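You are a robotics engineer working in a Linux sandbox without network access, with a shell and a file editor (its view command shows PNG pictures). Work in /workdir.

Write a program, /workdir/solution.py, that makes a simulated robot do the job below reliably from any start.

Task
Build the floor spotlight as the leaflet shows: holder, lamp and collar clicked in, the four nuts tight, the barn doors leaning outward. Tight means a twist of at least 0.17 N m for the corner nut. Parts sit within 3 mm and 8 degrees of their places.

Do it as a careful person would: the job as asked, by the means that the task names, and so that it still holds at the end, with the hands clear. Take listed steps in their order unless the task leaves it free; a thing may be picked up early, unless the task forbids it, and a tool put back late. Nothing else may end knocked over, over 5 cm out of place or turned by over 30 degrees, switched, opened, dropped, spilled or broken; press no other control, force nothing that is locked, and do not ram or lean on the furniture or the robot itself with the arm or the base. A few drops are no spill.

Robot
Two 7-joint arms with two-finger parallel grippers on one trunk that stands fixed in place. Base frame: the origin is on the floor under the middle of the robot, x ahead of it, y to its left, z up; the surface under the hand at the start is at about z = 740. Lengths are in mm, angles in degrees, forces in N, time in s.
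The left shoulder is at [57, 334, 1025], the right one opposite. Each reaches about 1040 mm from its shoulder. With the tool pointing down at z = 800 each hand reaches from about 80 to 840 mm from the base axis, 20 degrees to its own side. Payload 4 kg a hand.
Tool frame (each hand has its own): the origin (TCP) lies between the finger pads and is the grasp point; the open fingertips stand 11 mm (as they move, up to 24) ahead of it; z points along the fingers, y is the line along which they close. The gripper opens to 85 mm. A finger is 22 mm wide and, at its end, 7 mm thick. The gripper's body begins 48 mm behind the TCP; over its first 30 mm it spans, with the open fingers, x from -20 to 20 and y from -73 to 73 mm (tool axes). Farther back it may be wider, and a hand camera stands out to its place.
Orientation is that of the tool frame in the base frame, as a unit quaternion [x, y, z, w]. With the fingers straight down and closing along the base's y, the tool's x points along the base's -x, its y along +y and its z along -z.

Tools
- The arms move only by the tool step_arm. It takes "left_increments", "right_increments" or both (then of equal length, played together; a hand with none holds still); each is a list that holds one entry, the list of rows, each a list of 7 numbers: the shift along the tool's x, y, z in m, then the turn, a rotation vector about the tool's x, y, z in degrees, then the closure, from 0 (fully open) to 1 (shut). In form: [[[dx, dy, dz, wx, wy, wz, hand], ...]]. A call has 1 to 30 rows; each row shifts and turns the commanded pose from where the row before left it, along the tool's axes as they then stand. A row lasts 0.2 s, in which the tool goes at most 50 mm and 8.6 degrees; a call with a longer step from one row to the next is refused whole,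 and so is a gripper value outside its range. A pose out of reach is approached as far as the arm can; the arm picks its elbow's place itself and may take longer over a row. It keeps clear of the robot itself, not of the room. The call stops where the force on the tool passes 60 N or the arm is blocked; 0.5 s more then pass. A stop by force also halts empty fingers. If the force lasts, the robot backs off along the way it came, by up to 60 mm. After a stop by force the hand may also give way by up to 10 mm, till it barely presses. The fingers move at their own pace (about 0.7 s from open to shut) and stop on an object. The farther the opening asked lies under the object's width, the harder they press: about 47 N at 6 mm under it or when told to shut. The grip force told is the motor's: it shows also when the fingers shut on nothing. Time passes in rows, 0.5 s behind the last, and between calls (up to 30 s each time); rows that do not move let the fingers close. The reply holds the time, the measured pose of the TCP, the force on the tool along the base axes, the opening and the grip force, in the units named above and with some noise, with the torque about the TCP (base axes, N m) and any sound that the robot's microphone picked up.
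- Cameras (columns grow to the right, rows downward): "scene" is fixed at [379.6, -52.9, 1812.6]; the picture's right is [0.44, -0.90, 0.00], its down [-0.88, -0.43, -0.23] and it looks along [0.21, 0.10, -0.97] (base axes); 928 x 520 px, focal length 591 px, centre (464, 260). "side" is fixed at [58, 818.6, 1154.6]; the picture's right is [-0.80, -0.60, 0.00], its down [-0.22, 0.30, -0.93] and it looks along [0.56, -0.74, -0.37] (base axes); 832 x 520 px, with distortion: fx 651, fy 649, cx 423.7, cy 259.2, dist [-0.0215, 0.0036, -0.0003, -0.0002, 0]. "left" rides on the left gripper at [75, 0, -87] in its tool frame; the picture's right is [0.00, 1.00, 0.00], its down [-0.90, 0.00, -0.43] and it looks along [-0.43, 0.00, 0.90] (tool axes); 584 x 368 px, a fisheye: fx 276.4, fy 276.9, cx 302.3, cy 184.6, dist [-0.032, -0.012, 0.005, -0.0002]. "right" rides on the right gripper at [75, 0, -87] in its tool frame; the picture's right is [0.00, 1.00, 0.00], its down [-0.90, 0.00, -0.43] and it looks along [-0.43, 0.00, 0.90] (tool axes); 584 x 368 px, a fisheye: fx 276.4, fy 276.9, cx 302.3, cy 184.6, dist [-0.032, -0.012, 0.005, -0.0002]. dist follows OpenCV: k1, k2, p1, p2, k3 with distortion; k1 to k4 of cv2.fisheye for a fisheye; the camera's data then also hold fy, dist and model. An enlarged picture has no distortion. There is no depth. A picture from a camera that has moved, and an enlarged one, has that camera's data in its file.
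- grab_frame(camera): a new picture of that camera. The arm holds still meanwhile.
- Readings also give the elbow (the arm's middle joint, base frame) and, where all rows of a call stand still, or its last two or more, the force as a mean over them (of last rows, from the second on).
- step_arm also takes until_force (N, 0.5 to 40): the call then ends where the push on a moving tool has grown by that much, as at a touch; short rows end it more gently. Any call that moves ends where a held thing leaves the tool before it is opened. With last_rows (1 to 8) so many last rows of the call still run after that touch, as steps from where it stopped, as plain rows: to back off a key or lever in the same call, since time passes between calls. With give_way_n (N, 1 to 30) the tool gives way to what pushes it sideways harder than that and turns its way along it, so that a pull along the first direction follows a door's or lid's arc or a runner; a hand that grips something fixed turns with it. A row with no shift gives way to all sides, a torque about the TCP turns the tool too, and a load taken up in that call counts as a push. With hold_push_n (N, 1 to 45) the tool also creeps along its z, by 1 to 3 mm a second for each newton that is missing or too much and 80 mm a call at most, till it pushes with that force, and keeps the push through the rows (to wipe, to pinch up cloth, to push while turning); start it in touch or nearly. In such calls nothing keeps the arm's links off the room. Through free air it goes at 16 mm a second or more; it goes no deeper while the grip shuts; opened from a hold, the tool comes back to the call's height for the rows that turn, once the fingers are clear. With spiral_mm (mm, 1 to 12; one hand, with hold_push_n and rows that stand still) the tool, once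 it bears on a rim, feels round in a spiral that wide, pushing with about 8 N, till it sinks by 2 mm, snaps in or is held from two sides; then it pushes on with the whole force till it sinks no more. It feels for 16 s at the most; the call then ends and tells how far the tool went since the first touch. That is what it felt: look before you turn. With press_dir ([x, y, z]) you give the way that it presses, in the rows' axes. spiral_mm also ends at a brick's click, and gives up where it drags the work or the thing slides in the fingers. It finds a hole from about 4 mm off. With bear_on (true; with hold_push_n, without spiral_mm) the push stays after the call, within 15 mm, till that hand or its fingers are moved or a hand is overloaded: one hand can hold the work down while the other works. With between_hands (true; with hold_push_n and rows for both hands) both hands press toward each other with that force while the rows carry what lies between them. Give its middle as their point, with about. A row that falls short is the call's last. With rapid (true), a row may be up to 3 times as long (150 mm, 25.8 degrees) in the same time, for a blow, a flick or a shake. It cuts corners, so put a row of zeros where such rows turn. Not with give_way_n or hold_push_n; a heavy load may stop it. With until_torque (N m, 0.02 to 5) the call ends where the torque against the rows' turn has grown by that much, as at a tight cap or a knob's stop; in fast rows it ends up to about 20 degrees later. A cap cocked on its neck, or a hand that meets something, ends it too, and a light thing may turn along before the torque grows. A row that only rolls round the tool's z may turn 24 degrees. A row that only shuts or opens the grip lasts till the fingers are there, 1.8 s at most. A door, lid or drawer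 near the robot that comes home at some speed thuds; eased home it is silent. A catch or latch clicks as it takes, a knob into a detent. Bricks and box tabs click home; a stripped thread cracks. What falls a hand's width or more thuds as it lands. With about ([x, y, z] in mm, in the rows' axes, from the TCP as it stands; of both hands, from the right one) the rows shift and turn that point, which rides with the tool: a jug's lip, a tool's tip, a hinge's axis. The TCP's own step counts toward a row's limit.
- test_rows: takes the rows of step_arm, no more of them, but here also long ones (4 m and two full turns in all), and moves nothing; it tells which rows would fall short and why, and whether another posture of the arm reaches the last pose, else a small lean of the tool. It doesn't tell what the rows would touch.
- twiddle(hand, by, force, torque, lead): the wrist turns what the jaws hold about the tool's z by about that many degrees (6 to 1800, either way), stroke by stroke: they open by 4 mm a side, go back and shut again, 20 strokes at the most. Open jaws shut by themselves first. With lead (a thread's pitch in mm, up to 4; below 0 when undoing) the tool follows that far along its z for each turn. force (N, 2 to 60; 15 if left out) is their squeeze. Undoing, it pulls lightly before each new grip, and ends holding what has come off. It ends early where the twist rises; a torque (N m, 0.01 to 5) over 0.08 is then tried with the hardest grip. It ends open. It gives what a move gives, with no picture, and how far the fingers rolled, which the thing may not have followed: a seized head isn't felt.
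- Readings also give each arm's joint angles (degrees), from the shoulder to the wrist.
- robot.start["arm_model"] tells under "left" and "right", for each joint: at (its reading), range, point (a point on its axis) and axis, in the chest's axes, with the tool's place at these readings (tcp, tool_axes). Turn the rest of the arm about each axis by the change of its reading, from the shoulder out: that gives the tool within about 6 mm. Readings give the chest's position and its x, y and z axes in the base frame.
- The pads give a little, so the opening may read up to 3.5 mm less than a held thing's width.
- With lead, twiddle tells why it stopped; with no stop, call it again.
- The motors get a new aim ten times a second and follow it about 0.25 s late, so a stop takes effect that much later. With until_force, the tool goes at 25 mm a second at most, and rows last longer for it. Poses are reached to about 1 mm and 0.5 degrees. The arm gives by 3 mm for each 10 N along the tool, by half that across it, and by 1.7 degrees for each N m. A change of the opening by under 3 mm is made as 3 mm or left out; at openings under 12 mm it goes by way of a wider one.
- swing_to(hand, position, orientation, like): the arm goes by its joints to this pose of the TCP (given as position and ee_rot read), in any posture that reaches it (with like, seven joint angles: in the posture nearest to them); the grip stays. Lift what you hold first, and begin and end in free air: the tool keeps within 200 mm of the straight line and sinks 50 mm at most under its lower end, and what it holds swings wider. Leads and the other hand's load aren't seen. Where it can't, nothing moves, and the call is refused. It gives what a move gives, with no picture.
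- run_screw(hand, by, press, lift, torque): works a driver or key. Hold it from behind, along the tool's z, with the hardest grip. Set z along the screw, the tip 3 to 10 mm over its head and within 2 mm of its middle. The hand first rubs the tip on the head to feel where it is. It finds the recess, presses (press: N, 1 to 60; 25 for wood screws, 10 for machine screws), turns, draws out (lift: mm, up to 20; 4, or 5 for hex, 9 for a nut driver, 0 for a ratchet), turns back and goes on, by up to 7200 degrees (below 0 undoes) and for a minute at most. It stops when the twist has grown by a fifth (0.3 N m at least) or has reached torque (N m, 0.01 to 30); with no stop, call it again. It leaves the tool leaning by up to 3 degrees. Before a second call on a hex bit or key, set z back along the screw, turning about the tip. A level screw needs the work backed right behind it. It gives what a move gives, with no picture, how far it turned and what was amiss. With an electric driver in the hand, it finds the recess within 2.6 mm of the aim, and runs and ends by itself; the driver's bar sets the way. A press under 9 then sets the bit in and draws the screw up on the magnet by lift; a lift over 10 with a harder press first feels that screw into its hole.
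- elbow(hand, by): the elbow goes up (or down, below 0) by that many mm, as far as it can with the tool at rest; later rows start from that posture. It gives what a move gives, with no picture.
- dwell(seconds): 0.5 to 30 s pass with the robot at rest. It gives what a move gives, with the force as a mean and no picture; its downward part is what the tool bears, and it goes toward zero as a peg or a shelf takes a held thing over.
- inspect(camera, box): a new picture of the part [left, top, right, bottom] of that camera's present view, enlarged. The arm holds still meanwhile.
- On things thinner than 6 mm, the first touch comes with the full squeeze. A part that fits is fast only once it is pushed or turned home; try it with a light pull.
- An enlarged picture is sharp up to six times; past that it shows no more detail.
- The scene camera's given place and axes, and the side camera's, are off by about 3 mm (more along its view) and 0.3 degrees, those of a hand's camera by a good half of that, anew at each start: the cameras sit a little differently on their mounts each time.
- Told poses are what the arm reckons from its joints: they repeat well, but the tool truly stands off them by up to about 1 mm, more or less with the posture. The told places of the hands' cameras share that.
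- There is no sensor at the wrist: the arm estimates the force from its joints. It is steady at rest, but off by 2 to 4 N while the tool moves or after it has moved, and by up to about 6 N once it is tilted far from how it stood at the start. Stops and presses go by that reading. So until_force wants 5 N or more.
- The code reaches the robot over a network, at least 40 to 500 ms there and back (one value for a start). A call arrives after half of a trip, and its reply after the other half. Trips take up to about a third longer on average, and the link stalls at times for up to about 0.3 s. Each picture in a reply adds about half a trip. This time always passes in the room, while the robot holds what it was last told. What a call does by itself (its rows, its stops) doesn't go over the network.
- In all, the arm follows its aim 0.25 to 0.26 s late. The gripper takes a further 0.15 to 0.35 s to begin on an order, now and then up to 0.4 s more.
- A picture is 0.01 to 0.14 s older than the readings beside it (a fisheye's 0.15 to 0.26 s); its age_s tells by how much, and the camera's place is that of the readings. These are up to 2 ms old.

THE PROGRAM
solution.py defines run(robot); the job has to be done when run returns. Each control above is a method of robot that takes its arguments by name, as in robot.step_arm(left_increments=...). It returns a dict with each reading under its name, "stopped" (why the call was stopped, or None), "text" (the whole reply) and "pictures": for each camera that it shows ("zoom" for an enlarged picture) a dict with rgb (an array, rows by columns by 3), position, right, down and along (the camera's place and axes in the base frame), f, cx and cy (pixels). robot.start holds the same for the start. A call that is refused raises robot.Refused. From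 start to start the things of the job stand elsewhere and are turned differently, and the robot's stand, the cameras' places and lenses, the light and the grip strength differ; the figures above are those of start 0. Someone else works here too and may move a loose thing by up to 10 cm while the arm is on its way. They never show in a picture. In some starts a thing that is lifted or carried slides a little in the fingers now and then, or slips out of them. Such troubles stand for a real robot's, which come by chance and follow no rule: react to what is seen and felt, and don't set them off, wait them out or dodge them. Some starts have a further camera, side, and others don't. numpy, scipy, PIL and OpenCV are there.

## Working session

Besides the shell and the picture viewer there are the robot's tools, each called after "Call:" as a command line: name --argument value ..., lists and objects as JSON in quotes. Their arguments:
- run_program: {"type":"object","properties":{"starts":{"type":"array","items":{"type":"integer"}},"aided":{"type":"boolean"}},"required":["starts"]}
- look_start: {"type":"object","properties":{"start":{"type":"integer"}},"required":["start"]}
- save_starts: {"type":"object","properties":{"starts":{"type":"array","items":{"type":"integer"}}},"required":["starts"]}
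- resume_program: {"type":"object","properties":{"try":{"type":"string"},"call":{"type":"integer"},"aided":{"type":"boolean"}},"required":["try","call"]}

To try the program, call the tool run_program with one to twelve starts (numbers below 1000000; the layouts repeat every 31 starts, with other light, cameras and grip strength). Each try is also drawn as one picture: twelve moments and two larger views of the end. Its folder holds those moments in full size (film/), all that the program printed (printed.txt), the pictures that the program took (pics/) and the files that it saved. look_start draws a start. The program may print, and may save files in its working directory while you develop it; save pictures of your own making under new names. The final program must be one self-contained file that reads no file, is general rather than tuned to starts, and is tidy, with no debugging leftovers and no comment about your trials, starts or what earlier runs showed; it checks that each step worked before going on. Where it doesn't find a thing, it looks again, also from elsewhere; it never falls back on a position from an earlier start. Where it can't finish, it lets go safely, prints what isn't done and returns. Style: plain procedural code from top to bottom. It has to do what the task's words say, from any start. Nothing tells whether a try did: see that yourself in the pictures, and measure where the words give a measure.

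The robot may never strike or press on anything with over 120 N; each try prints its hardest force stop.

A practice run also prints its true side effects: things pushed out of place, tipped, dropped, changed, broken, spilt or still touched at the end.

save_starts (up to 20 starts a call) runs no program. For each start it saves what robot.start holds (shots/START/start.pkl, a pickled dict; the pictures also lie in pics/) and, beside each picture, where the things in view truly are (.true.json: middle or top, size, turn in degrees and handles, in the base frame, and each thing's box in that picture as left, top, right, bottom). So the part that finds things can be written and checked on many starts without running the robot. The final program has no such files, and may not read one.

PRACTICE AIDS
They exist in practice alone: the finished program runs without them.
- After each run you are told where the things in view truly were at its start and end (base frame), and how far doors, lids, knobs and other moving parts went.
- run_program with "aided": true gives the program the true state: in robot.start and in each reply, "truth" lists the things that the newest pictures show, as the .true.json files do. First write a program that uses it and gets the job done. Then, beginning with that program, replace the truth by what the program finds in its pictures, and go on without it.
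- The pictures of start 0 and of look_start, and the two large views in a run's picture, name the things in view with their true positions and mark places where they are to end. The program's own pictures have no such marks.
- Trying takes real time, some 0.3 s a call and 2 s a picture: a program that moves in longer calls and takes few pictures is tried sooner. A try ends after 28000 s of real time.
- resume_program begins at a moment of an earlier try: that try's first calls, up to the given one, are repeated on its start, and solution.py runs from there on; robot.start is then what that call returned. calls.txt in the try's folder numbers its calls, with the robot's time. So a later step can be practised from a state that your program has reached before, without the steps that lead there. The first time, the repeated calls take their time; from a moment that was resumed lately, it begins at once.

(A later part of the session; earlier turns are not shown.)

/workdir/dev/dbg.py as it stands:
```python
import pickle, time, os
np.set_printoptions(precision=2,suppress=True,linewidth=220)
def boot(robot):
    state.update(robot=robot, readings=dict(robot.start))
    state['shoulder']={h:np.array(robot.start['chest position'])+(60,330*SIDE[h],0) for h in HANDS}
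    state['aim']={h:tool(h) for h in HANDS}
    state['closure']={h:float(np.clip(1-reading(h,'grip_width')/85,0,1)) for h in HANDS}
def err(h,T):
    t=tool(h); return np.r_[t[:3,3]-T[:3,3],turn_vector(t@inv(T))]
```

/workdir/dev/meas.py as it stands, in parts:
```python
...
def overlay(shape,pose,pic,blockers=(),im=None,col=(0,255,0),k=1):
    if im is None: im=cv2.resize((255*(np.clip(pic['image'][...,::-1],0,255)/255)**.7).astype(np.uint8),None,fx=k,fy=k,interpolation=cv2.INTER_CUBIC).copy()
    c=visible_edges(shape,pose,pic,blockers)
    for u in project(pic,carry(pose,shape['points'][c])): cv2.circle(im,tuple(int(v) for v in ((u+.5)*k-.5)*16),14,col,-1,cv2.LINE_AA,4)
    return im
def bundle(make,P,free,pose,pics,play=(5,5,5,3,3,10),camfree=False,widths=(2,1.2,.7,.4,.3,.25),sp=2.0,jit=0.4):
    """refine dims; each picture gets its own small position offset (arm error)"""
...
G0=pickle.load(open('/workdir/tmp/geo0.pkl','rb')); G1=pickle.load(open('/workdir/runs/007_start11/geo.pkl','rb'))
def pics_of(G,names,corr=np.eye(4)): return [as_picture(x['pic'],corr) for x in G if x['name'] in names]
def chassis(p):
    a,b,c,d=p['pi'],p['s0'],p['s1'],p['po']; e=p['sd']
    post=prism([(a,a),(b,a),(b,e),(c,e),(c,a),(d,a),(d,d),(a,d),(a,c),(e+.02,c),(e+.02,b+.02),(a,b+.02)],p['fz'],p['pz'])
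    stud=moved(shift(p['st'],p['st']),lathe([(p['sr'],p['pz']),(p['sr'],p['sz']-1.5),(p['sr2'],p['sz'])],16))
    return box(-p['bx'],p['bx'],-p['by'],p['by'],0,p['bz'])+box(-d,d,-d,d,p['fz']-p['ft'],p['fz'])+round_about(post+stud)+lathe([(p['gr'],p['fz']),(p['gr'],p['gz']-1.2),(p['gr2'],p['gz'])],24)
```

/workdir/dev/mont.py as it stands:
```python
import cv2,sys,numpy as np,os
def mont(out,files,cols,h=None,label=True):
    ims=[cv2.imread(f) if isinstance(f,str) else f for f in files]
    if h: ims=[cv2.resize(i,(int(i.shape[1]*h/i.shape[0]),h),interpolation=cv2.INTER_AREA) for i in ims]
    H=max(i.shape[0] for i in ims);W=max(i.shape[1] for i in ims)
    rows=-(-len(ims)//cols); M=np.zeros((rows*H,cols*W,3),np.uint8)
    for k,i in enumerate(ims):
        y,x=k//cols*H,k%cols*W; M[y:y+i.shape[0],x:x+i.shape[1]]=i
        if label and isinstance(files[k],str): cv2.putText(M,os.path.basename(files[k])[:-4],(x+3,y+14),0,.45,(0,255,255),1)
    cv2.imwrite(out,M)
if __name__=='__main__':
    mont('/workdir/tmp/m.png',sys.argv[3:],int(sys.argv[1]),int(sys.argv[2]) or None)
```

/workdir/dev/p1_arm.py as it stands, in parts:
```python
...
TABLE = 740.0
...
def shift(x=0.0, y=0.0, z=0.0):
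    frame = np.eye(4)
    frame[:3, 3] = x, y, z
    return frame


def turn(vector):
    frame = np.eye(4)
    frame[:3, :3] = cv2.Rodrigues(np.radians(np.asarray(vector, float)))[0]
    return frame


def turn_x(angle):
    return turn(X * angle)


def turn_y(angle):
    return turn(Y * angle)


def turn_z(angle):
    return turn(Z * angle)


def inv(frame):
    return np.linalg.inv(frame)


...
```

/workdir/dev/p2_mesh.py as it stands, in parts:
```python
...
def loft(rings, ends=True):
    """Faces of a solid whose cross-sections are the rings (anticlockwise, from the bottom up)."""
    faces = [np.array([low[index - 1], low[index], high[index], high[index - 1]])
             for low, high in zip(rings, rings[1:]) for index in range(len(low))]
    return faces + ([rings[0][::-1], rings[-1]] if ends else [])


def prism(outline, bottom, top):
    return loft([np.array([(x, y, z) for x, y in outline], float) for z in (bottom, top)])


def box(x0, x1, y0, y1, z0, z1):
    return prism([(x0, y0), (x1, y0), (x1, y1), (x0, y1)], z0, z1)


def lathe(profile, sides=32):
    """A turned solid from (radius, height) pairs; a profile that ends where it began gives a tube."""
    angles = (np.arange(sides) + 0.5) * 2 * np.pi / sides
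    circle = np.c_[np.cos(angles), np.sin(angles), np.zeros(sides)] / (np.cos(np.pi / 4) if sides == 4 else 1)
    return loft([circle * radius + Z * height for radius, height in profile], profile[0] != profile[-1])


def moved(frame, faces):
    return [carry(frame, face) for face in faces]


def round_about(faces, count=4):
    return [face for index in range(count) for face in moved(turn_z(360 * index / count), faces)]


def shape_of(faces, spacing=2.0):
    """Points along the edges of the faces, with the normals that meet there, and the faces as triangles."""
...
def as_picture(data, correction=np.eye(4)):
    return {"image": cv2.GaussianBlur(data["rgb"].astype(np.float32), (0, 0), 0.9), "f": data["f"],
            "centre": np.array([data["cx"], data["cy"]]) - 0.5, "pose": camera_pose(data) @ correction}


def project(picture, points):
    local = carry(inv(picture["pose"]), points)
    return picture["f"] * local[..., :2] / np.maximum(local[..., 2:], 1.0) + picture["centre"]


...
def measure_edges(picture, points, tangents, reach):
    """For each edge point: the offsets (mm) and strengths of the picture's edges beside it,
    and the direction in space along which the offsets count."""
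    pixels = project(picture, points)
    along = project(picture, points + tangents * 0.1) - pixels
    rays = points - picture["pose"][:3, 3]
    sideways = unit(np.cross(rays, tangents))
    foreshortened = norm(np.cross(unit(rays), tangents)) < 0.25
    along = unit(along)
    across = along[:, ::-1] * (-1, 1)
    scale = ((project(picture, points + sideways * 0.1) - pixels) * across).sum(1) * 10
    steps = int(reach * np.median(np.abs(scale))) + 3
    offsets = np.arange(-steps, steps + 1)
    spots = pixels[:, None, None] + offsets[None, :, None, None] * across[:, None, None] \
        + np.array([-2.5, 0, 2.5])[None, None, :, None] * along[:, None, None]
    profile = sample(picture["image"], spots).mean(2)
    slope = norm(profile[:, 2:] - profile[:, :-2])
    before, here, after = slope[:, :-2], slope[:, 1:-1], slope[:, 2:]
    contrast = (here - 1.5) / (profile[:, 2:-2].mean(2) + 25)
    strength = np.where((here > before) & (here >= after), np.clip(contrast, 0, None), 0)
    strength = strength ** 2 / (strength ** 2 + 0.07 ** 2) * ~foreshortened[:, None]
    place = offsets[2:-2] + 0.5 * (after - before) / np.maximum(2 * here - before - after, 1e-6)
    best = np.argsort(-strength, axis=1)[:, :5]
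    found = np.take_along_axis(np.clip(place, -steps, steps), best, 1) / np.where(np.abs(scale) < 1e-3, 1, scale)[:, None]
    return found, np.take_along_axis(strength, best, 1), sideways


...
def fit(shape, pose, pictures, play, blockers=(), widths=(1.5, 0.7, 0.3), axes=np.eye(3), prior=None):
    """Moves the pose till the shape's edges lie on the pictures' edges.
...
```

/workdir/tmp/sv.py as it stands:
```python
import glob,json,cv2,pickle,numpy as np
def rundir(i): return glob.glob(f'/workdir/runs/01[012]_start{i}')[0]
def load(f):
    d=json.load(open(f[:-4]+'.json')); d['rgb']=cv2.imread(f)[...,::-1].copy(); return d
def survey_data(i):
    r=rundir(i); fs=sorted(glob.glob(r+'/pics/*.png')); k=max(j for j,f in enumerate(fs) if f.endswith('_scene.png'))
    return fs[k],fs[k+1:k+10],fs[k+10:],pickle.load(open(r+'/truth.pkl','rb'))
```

View /workdir/tmp/m.png

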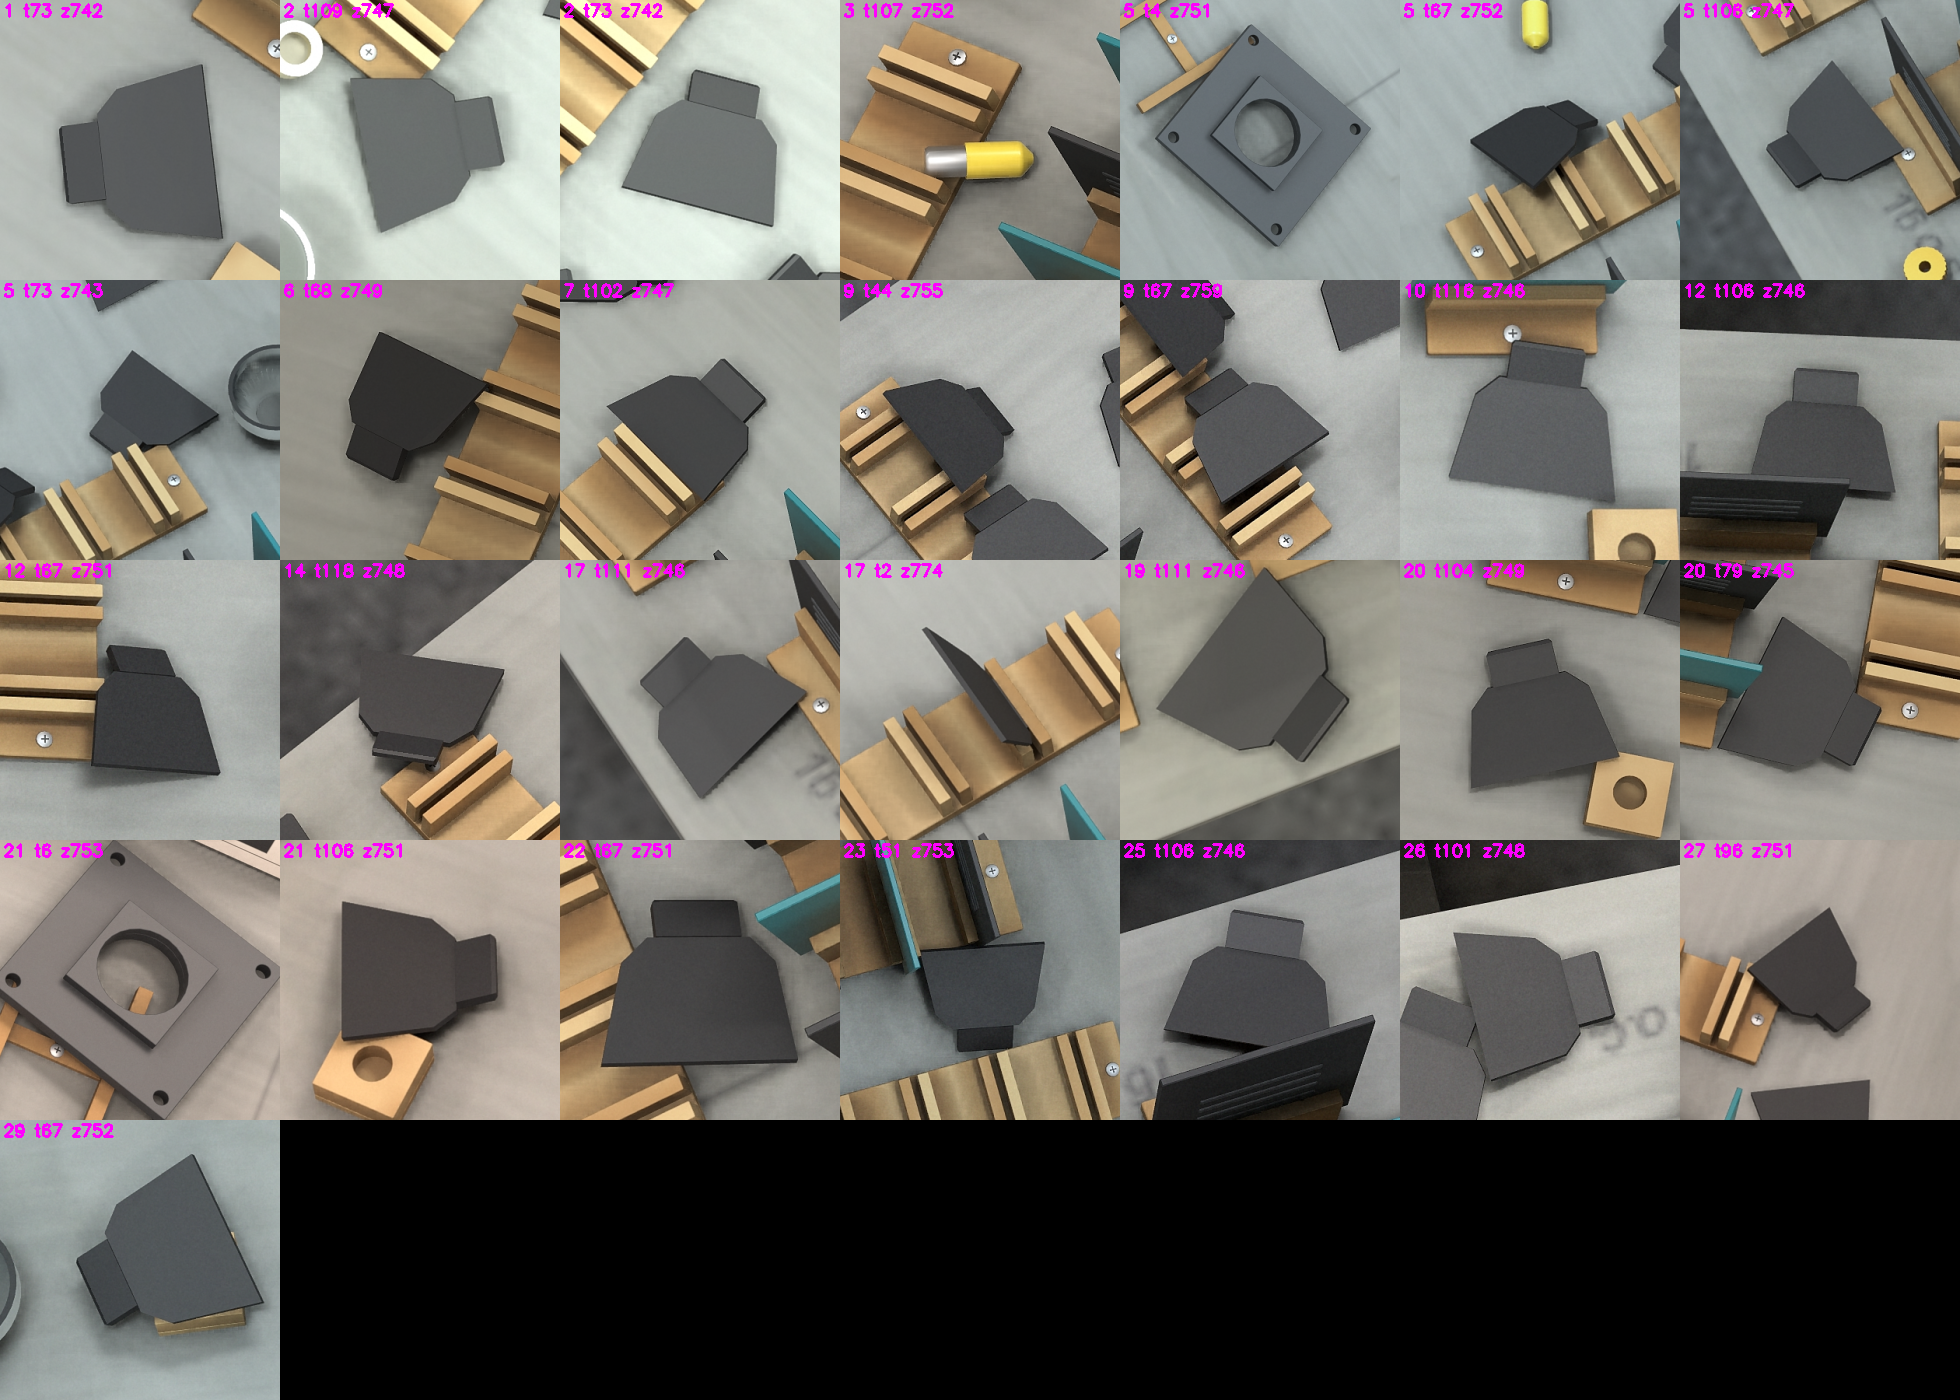

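```bash
cd /workdir
cat > tmp/m5.py <<'E'
exec(open('/workdir/dev/meas.py').read())
from sv import *
c=pickle.load(open('/workdir/tmp/c0left.pkl','rb')); CL=shift(*c[:3])@turn(c[3:])
print([(x['name'],x.get('hand')) for x in G0][:40])
def ch(p):
    f=box(-85,85,-70,70,0,8)+box(-52,52,-52,52,30,33.6)
    post=prism([(38,38),(52,38),(52,52),(38,52)],33.6,114)
    y=box(p['y0'],p['y1'],-p['yw'],p['yw'],8,p['yh'])+moved(shift(z=p['kz'])@turn_y(90),lathe([(p['kr'],p['y1']),(p['kr'],p['k1'])],16))
    return f+round_about(post)+round_about(y,2)
pics=pics_of(G0,['chassis'],CL); P=dict(y0=56,y1=63,yw=15,yh=70,kz=55,kr=14,k1=76)
sh=shape_of(ch(P),3); pose,s=fit(sh,shift(624,108.5,740)@turn_z(-72.3),pics,[3,3,1,.1,.1,1]); print(s)
mont('/workdir/tmp/m.png',[overlay(sh,pose,p) for p in pics[:6]],3,584)
E
python3 tmp/m5.py
```

```text
[('leaf', 'left'), ('leaf', 'left'), ('leaf', 'left'), ('leaf', 'left'), ('reflector', 'left'), ('reflector', 'left'), ('reflector', 'left'), ('reflector', 'left'), ('holder', 'left'), ('holder', 'left'), ('holder', 'left'), ('holder', 'left'), ('ring', 'left'), ('panels', 'left'), ('panels', 'left'), ('panels', 'left'), ('panels', 'left'), ('panels', 'left'), ('panels', 'left'), ('rack', 'left'), ('rack', 'left'), ('rack', 'left'), ('rack', 'left'), ('chassis', 'left'), ('chassis', 'left'), ('chassis', 'left'), ('chassis', 'left'), ('chassis', 'left'), ('chassis', 'left'), ('post', 'left'), ('post', 'left'), ('post', 'left'), ('post', 'left'), ('post', 'left'), ('mount', 'right'), ('filter', 'right'), ('filter', 'right'), ('filter', 'right'), ('filter', 'right'), ('nuts', 'right')]
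0.5887019779152866
```

View /workdir/tmp/m.png

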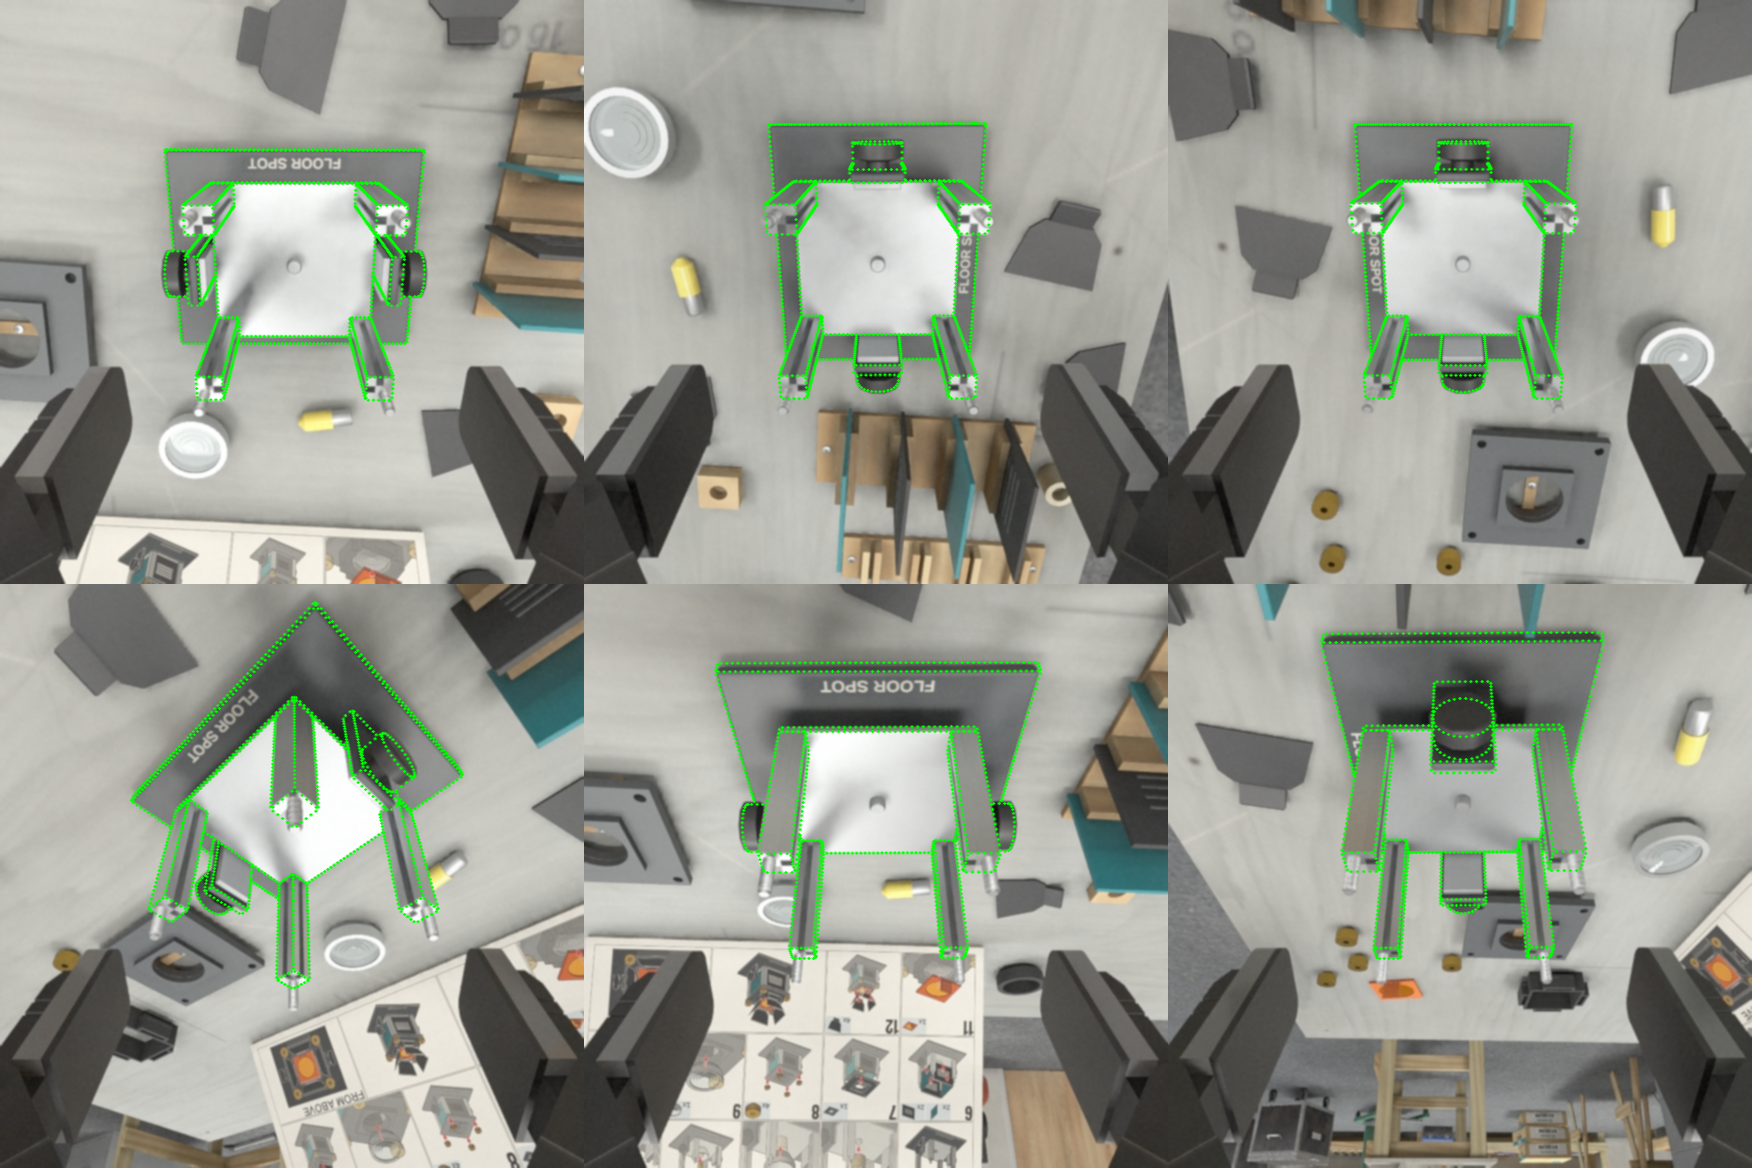

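```bash
cd /workdir && cat > tmp/m6.py <<'E'
exec(open('/workdir/dev/meas.py').read())
from sv import *
c=pickle.load(open('/workdir/tmp/c0left.pkl','rb')); CL=shift(*c[:3])@turn(c[3:])
def ch(p):
    y=box(p['y0'],p['y1'],-p['yw'],p['yw'],8,p['yh'])+box(p['l0'],p['l1'],-p['lw'],p['lw'],p['fz'],p['lh'])+moved(shift(z=p['kz'])@turn_y(90),lathe([(p['kr'],p['k0']),(p['kr'],p['k1'])],16))
    return chassis(p)+round_about(y,2)
pics=pics_of(G0,['chassis'],CL)+pics_of(G0,['post'],CL)
P=dict(y0=56,y1=62,yw=15,yh=70,kz=55,kr=14,k0=65,k1=76,l0=49,l1=54,lw=12,lh=68,pi=38,s0=43,s1=47,po=52,sd=43,fz=33.6,pz=114,st=47.5,sr=3,sr2=1.85,sz=132,bx=85,by=70,bz=8,ft=4,gr=5.2,gr2=3.4,gz=39.5)
P,pose,sh,_=bundle(ch,P,[k for k in P if k not in ('sd',)],shift(624,108.5,740)@turn_z(-72.3),pics,play=(3,3,.3,.01,.01,1),widths=(1.2,1,.7,.5,.4,.3),sp=3.1,camfree=True)
ims=[overlay(sh,pose,pics[k]) for k in (7,9)]
def rack(p):
    f=box(-p['a'],p['a'],-p['b'],p['b'],0,p['t'])
    for k in range(4):
        y=(k-1.5)*p['pitch']
        f+=box(-p['w'],p['w'],y+p['g'],y+p['g']+p['c'],p['t'],p['h'])+box(-p['w'],p['w'],y-p['g']-p['c'],y-p['g'],p['t'],p['h'])
    return f
def hit(p,u,z):
    ray=p['pose'][:3,:3]@np.r_[(np.array(u)-p['centre'])/p['f'],1]; return p['pose'][:3,3]+ray*(z-p['pose'][2,3])/ray[2]
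P=dict(a=25,b=90,t=6,pitch=42,w=24.9,g=2.6,c=6,h=20); pics=pics_of(G0,['rack'],CL); sh=shape_of(rack(P),4); best=0
for dx in range(-30,31,6):
  for dy in range(-12,13,6):
    T,s=fit(sh,shift(490+dx,378+dy,740)@turn_z(-76.6),pics[:1],[5,5,.1,.1,.1,1],widths=(2,1))
    if s>best: best,pose=s,T
P,pose,sh,C=bundle(rack,P,list(P),pose,pics,play=(3,3,.1,.01,.01,1),widths=(2,1.5,1,.7,.5,.3),sp=4.1)
ims+=[overlay(sh,pose,pics[3])]
pics=pics_of(G0,['chassis'],CL); q=hit(pics[1],(720-584,492),755); print(q)
blk=lambda p: box(-p['a'],p['a'],-p['a'],p['a'],0,p['h'])+lathe([(p['r'],p['h']-.01),(p['r'],p['h']+.01)],16)
pics=[as_picture(x['pic'],CL) for x in G0 if x['hand']=='left']; pics=[p for p in pics if (np.abs(project(p,q)-292)<270).all()]; print(len(pics))
P,pose,sh,C=bundle(blk,dict(a=16,h=14,r=7),['a','h','r'],shift(q[0],q[1],740)@turn_z(-76.6),pics,play=(3,3,.1,.01,.01,3),widths=(2,1.5,1,.7,.5,.3))
def ortho(i,z=740,r=1.5):
    s,t,_,tr=survey_data(i); out=np.zeros((900,1100,3),np.uint8)
    for f in t:
        p=as_picture(load(f)); K=np.array([[p['f'],0,p['centre'][0]],[0,p['f'],p['centre'][1]],[0,0,1]]); M=K@inv(p['pose'])[:3]@np.array([[0,-r,1400],[-r,0,900],[0,0,z],[0,0,1]])
        cv2.warpPerspective(p['image'].astype(np.uint8)[...,::-1].copy(),M,(1100,900),out,cv2.WARP_INVERSE_MAP|1,cv2.BORDER_TRANSPARENT)
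    return out
o=ortho(4,748); cv2.imwrite('tmp/o4.png',o)
ims+=[cv2.resize(o[130:714,250:834],None,fx=1,fy=1), cv2.resize(o[340:535,430:625],(584,584),interpolation=cv2.INTER_CUBIC),ortho(9)[130:714,150:734]]
mont('/workdir/tmp/m.png',ims,3,584)
E
python3 tmp/m6.py
```

```text
y0=57.03(0.07) y1=60.71(0.07) yw=14.97(0.03) yh=68.76(0.13) kz=52.66(0.12) kr=14.42(0.04) k0=62.35(0.09) k1=77.84(0.09) l0=52.23(0.06) l1=55.89(0.07) lw=12.89(0.03) lh=64.99(0.14) pi=38.18(0.04) s0=43.20(0.05) s1=47.26(0.05) po=52.17(0.05) fz=32.48(0.10) pz=113.09(0.15) st=47.66(0.05) sr=2.93(0.02) sr2=1.83(0.02) sz=131.13(0.17) bx=85.23(0.09) by=70.09(0.07) bz=6.99(0.11) ft=3.49(0.08) gr=5.22(0.03) gr2=3.43(0.04) gz=38.61(0.13)
  pose [624.02 108.51 740.21] [  0.02   0.01 -72.26] cam [-0.02 -0.48 -0.1  -0.02  0.01 -0.04] [0.16 0.2  0.39 0.01 0.02 0.02] off rms [0.27 0.13 0.28] score 0.44
a=24.91(0.04) b=88.63(0.09) t=5.77(0.10) pitch=41.94(0.04) w=24.87(0.04) g=2.13(0.02) c=6.07(0.03) h=20.51(0.11)
  pose [474.38 373.64 739.99] [  0.02  -0.02 -76.52] cam [ 0. -0.  0.  0.  0. -0.]  off rms [0.06 0.35 0.15] score 0.30
[687.5  346.59 755.  ]
11Traceback (most recent call last):
  File "/workdir/tmp/m6.py", line 29, in <module>
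    P,pose,sh,C=bundle(blk,dict(a=16,h=14,r=7),['a','h','r'],shift(q[0],q[1],740)@turn_z(-76.6),pics,play=(3,3,.1,.01,.01,3),widths=(2,1.5,1,.7,.5,.3))
                ~~~~~~^^^^^^^^^^^^^^^^^^^^^^^^^^^^^^^^^^^^^^^^^^^^^^^^^^^^^^^^^^^^^^^^^^^^^^^^^^^^^^^^^^^^^^^^^^^^^^^^^^^^^^^^^^^^^^^^^^^^^^^^^^^^^^^^^
  File "<string>", line 28, in bundle
    return _nx.concatenate(arrs, 0, dtype=dtype, casting=casting)
           ~~~~~~~~~~~~~~~^^^^^^^^^^^^^^^^^^^^^^^^^^^^^^^^^^^^^^^
ValueError: all the input array dimensions except for the concatenation axis must match exactly, but along dimension 1, the array at index 0 has size 5 and the array at index 3 has size 3
```

View /workdir/tmp/m.png

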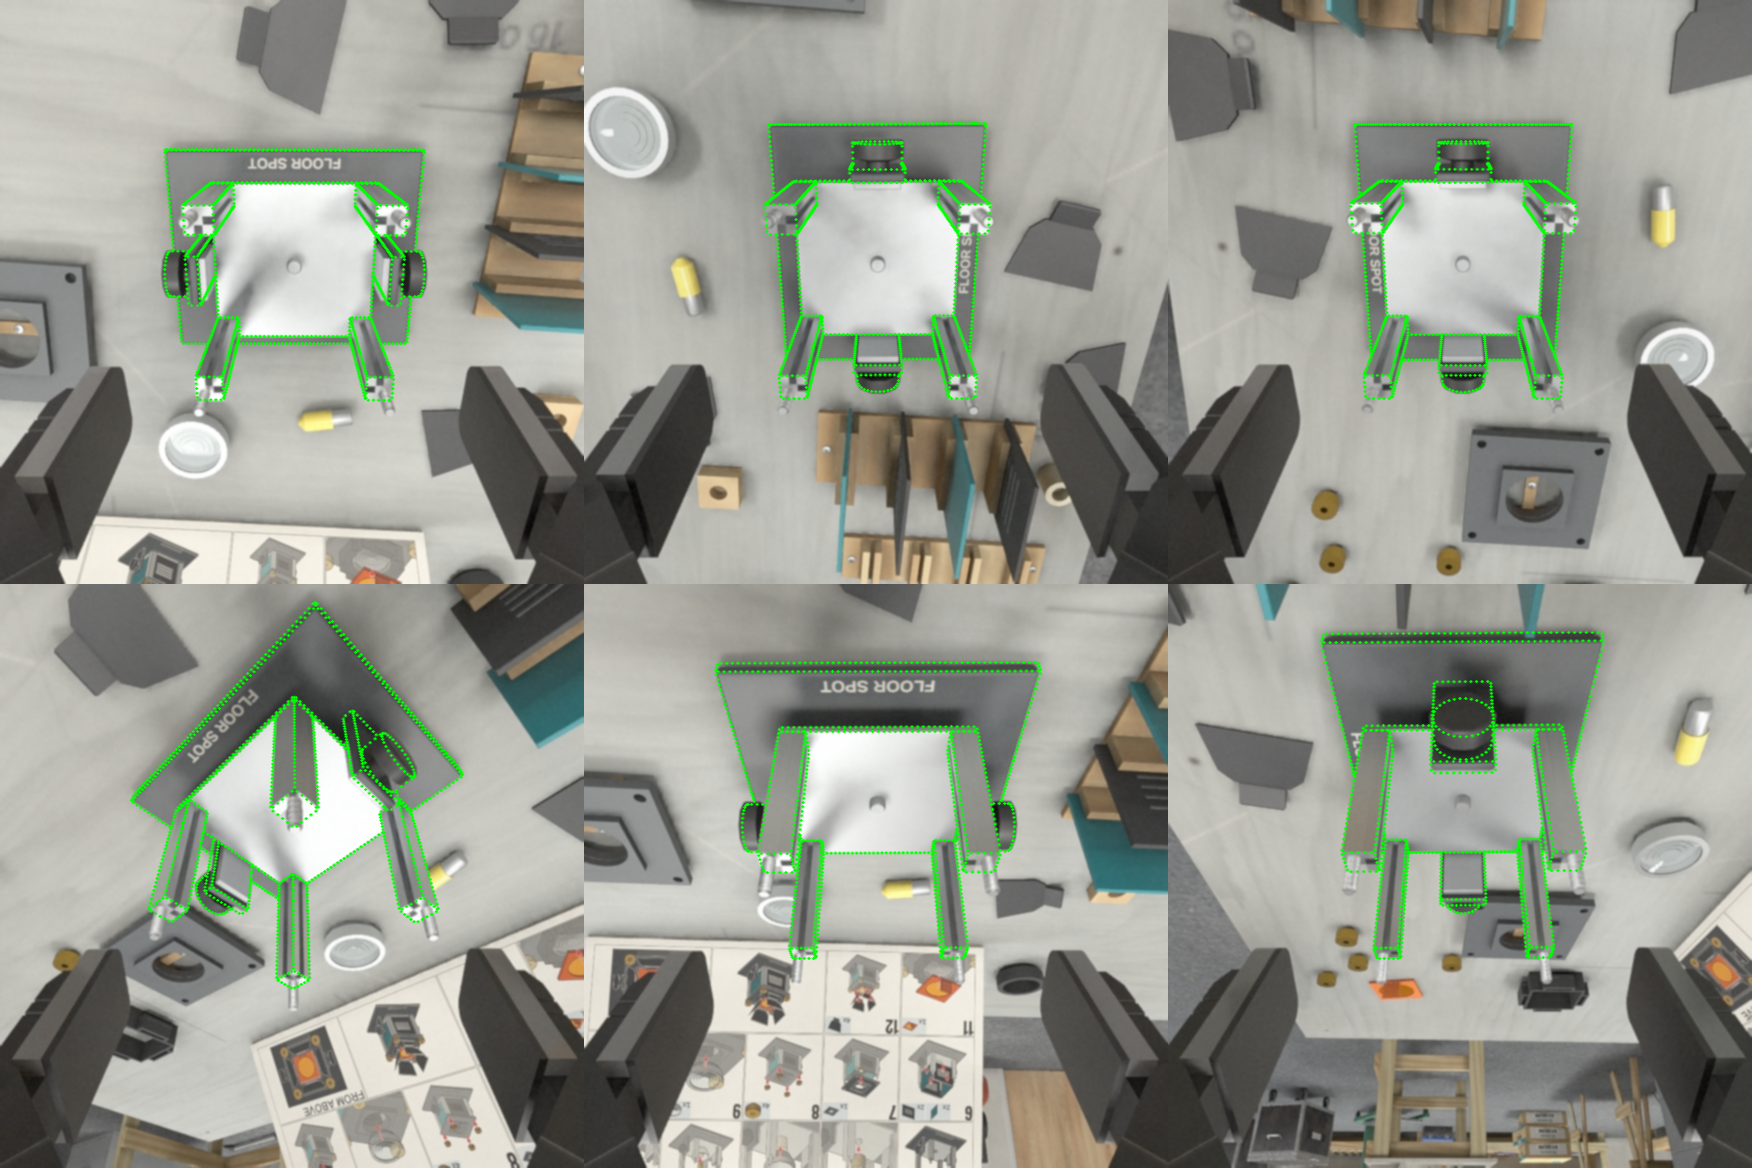

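```bash
cd /workdir && sed -i 's/steps = int(reach \* np.median(np.abs(scale))) + 3/steps = int(reach * np.median(np.abs(scale))) + 4/' dev/p2_mesh.py && python3 - <<'E'
s=open('tmp/m6.py').read()
s=s[:s.index('def ch(p)')]+"ims=[]\n"+s[s.index('def hit'):s.index('P=dict(a=25')]+s[s.index("pics=pics_of(G0,['chassis'],CL); q="):]
s=s.replace("ims+=[cv2.resize(o[130","ims+=[cv2.resize(o[130").replace("3,584)","3,500)")
open('tmp/m6.py','w').write(s)
E
python3 tmp/m6.py
```

```text
[687.5  346.59 755.  ]
11
a=16.92(0.02) h=14.00(0.06) r=7.36(0.03)
  pose [689.41 347.89 740.05] [  0.   -0.  -76.5] cam [ 0. -0. -0.  0.  0. -0.]  off rms [0.22 0.22 0.18] score 0.55
```

View /workdir/tmp/m.png

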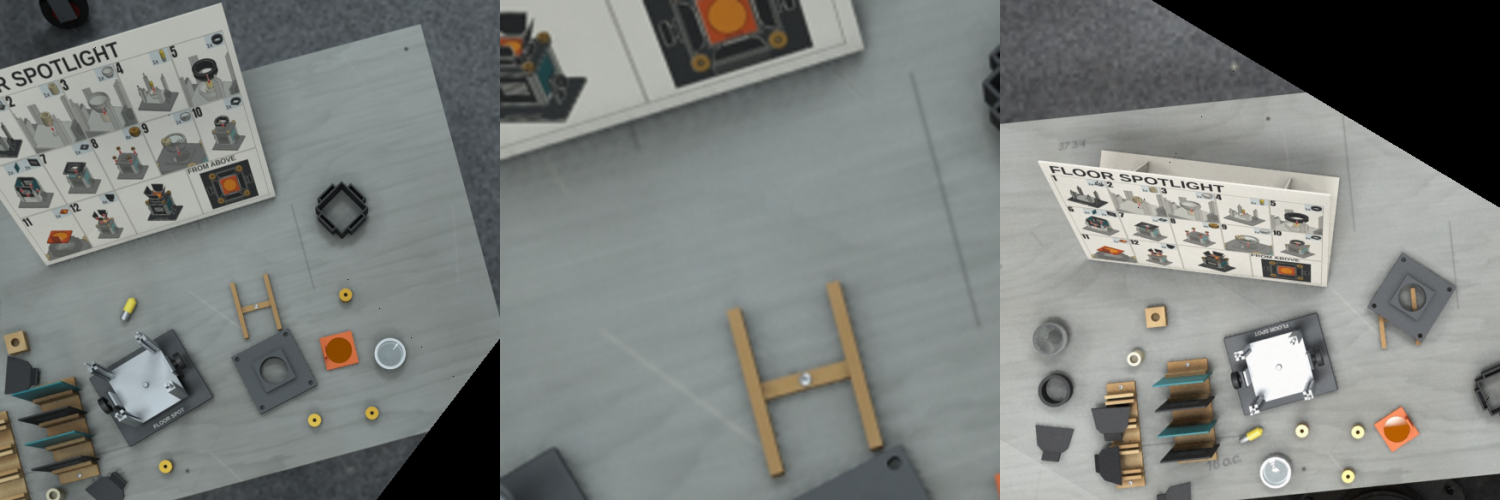

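```bash
cd /workdir
cat > dev/p3_parts.py <<'E'


# ---------------------------------------------------------------- the things on the table

FLOOR, POST_TOP, STUD = 33.6, 114.0, 47.5
LEAN = 24.2


def ring_at(radius, height, sides=24):
    """A thin band that stands for the mouth of a hole."""
    return lathe([(radius, height - 0.01), (radius, height + 0.01)], sides)


def chassis_faces():
    post = prism([(38, 38), (43, 38), (43, 43), (47.1, 43), (47.1, 38), (52, 38), (52, 52), (38, 52), (38, 47.1),
                  (43.02, 47.1), (43.02, 43.02), (38, 43.02)], FLOOR, POST_TOP)
    stud = moved(shift(STUD, STUD), lathe([(2.95, POST_TOP), (2.95, 130.5), (1.85, 132)], 12))
    yoke = box(52.1, 55.9, -13, 13, FLOOR, 66) + box(57, 60.7, -15, 15, 8, 69.7) \
        + moved(shift(z=53.6) @ turn_y(90), lathe([(14.4, 65), (14.4, 77.8)], 16))
    return box(-85, 85, -70, 70, 0, 8) + box(-52, 52, -52, 52, 30, FLOOR) + round_about(post + stud) \
        + round_about(yoke, 2) + lathe([(5.2, FLOOR), (5.2, 38.3), (3.4, 39.5)], 16)


def rack_faces(half_width, height):
    cheeks = [box(-half_width, half_width, y, y + 6, 6, height) for slot in SLOTS for y in (slot - 8.1, slot + 2.1)]
    return box(-half_width - 0.05, half_width + 0.05, -89, 89, 0, 6) + sum(cheeks, [])


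def oblong(x, y0, y1, z):
    return np.array([(-x, y0, z), (x, y0, z), (x, y1, z), (-x, y1, z)], float)


def collar_faces():
    slot_floor = oblong(15.7, 32.62, 38.1, 10)
    pocket = loft([slot_floor, oblong(18.5, 32.6, 41, 8), oblong(18.5, 32.6, 41, 24.6),
                   oblong(15.7, 32.62, 38.1, 24.6), slot_floor], ends=False)
    return lathe([(29.8, 0), (32.6, 0), (32.6, 24.6), (29.8, 24.6), (29.8, 0)], 4) + round_about(pocket)


def leaf_faces():
    """The origin lies in the bend; the tab points down and the blade leans toward +y."""
    blade = prism([(-17.6, 0), (17.6, 0), (27, 9.2), (34, 44.6), (-34, 44.6), (-27, 9.2)], -1.3, 1.3)
    tab = loft([oblong(14, -0.25, 1.85, -15.7), oblong(15, -1.25, 2.85, -14), oblong(15, -1.25, 2.85, 0.5)])
    return moved(turn_x(90 - LEAN), blade) + tab


SLOTS = (-63, -21, 21, 63)
PANEL = box(-42.3, 42.3, -1.5, 1.5, 0, 79)
FACES = {
    "leaflet": moved(turn_z(90) @ turn_x(90), prism([(0, 0), (200, 0), (150, 280)], -210, 210)),
    "chassis": chassis_faces(),
    "panel rack": rack_faces(35, 30),
    "leaf rack": rack_faces(25, 20.5),
    "mount": box(-56, 56, -56, 56, 0, 7.8) + box(-28.8, 28.8, -28.8, 28.8, 7.8, 13.7) + ring_at(24.1, 13.7, 32)
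    + round_about(moved(shift(STUD, STUD), ring_at(3.9, 7.8, 12))),
    "collar": collar_faces(),
    "filter": box(-28.8, 28.8, -28.8, 28.8, 0, 4) + box(-10, 10, -27.5, -23.5, 4, 24) + ring_at(22.6, 4, 32),
    "ring": lathe([(22, 0), (24, 0), (25, 1), (25, 3.8), (28, 3.8), (28, 20), (22, 20), (22, 0)]),
    "reflector": lathe([(12.7, 0), (17, 0), (28, 21.5), (28, 30), (25.4, 30), (25.4, 22.5), (12.7, 2), (12.7, 0)]),
    "lens": lathe([(22, 0), (23, 1), (23, 7), (27, 7), (27, 19), (22.4, 19), (22.4, 17)]),
    "block": box(-17, 17, -17, 17, 0, 14) + ring_at(7.4, 14, 16),
    "rest": round_about(box(26, 34, -49, 49, 0, 8), 2) + box(-26, 26, -5, 5, 0, 5),
    "holder": lathe([(5.5, 5), (5.5, 0), (12, 0), (12, 24), (7.1, 24), (7.1, 13)], 24),
    "nut": lathe([(3.2, 0), (6.5, 0), (6.5, 4), (11.2, 4), (11.2, 14), (3.2, 14), (3.2, 0)], 24),
    "lamp": lathe([(5.5, 0), (6.5, 1), (6.5, 16), (7.5, 16), (7.5, 38), (1.8, 43)], 24),
    "louvred panel": PANEL,
    "plain panel": PANEL,
    "leaf": leaf_faces(),
}
E
cat > tmp/v1.py <<'E'
for f in ('p1_arm','p2_mesh','p3_parts','dbg'): exec(open(f'/workdir/dev/{f}.py').read())
import sys; sys.path[:0]=['/workdir/tmp','/workdir/dev']
from sv import *; from mont import mont
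def plan_view(pictures,low,high,grain):
    eye=pictures[0]['pose'][:3,3]; size=(np.subtract(high,low)/grain).astype(int)
    view={'pose':shift(*eye)@turn_x(180),'f':(eye[2]-TABLE)/grain,'centre':np.array([eye[0]-low[0],high[1]-eye[1]])/grain,'image':np.zeros((size[1],size[0],3),np.float32)}
    onto=np.array([[grain,0,low[0]],[0,-grain,high[1]],[0,0,TABLE],[0,0,1]])
    for p in pictures:
        K=np.array([[p['f'],0,p['centre'][0]],[0,p['f'],p['centre'][1]],[0,0,1]])
        cv2.warpPerspective(p['image'],K@inv(p['pose'])[:3]@onto,tuple(size),view['image'],cv2.WARP_INVERSE_MAP|1,cv2.BORDER_TRANSPARENT)
    return view
ims=[]
for i in map(int,sys.argv[1:]):
    s,t,_,tr=survey_data(i); pics=[as_picture(load(f)) for f in t]
    v=plan_view(pics,(0,-750),(1250,1100),1.5); im=v['image']+1
    table=np.median(pics[4]['image'][::4,::4].reshape(-1,3),0)
    bg=np.ones_like(im)*table
    for k in range(3):
        rel=np.log(im/bg); like=((np.abs(rel.mean(2))<.17)&(np.ptp(rel,axis=2)<.07)).astype(np.float32)[...,None]
        bg=(cv2.blur(im*like,(121,121))+.02*bg)/(cv2.blur(like,(121,121))[...,None]+.02)
    rel=np.log(im/bg); lum=rel.mean(2); warm=rel[...,0]-rel[...,2]; red=rel[...,0]-rel[...,1]
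    o=np.clip(np.exp(rel)*140,0,255).astype(np.uint8)[...,::-1]
    f=lambda a,s:np.clip(128+a*s,0,255).astype(np.uint8)
    row=[o,np.dstack([like[...,0]*255]*3).astype(np.uint8),np.dstack([f(warm,500)]*3)]
    ims+=[np.rot90(a)[100:720,130:1130].copy() for a in row]; print(table)
mont('/workdir/tmp/m.png',ims,3,400)
E
python3 tmp/v1.py 2 6 16 23
```

```text
[200.82 208.43 196.49]
[130.91 126.43 115.4 ]
[141.71 140.16 130.6 ]
[123.75 125.38 120.59]
```

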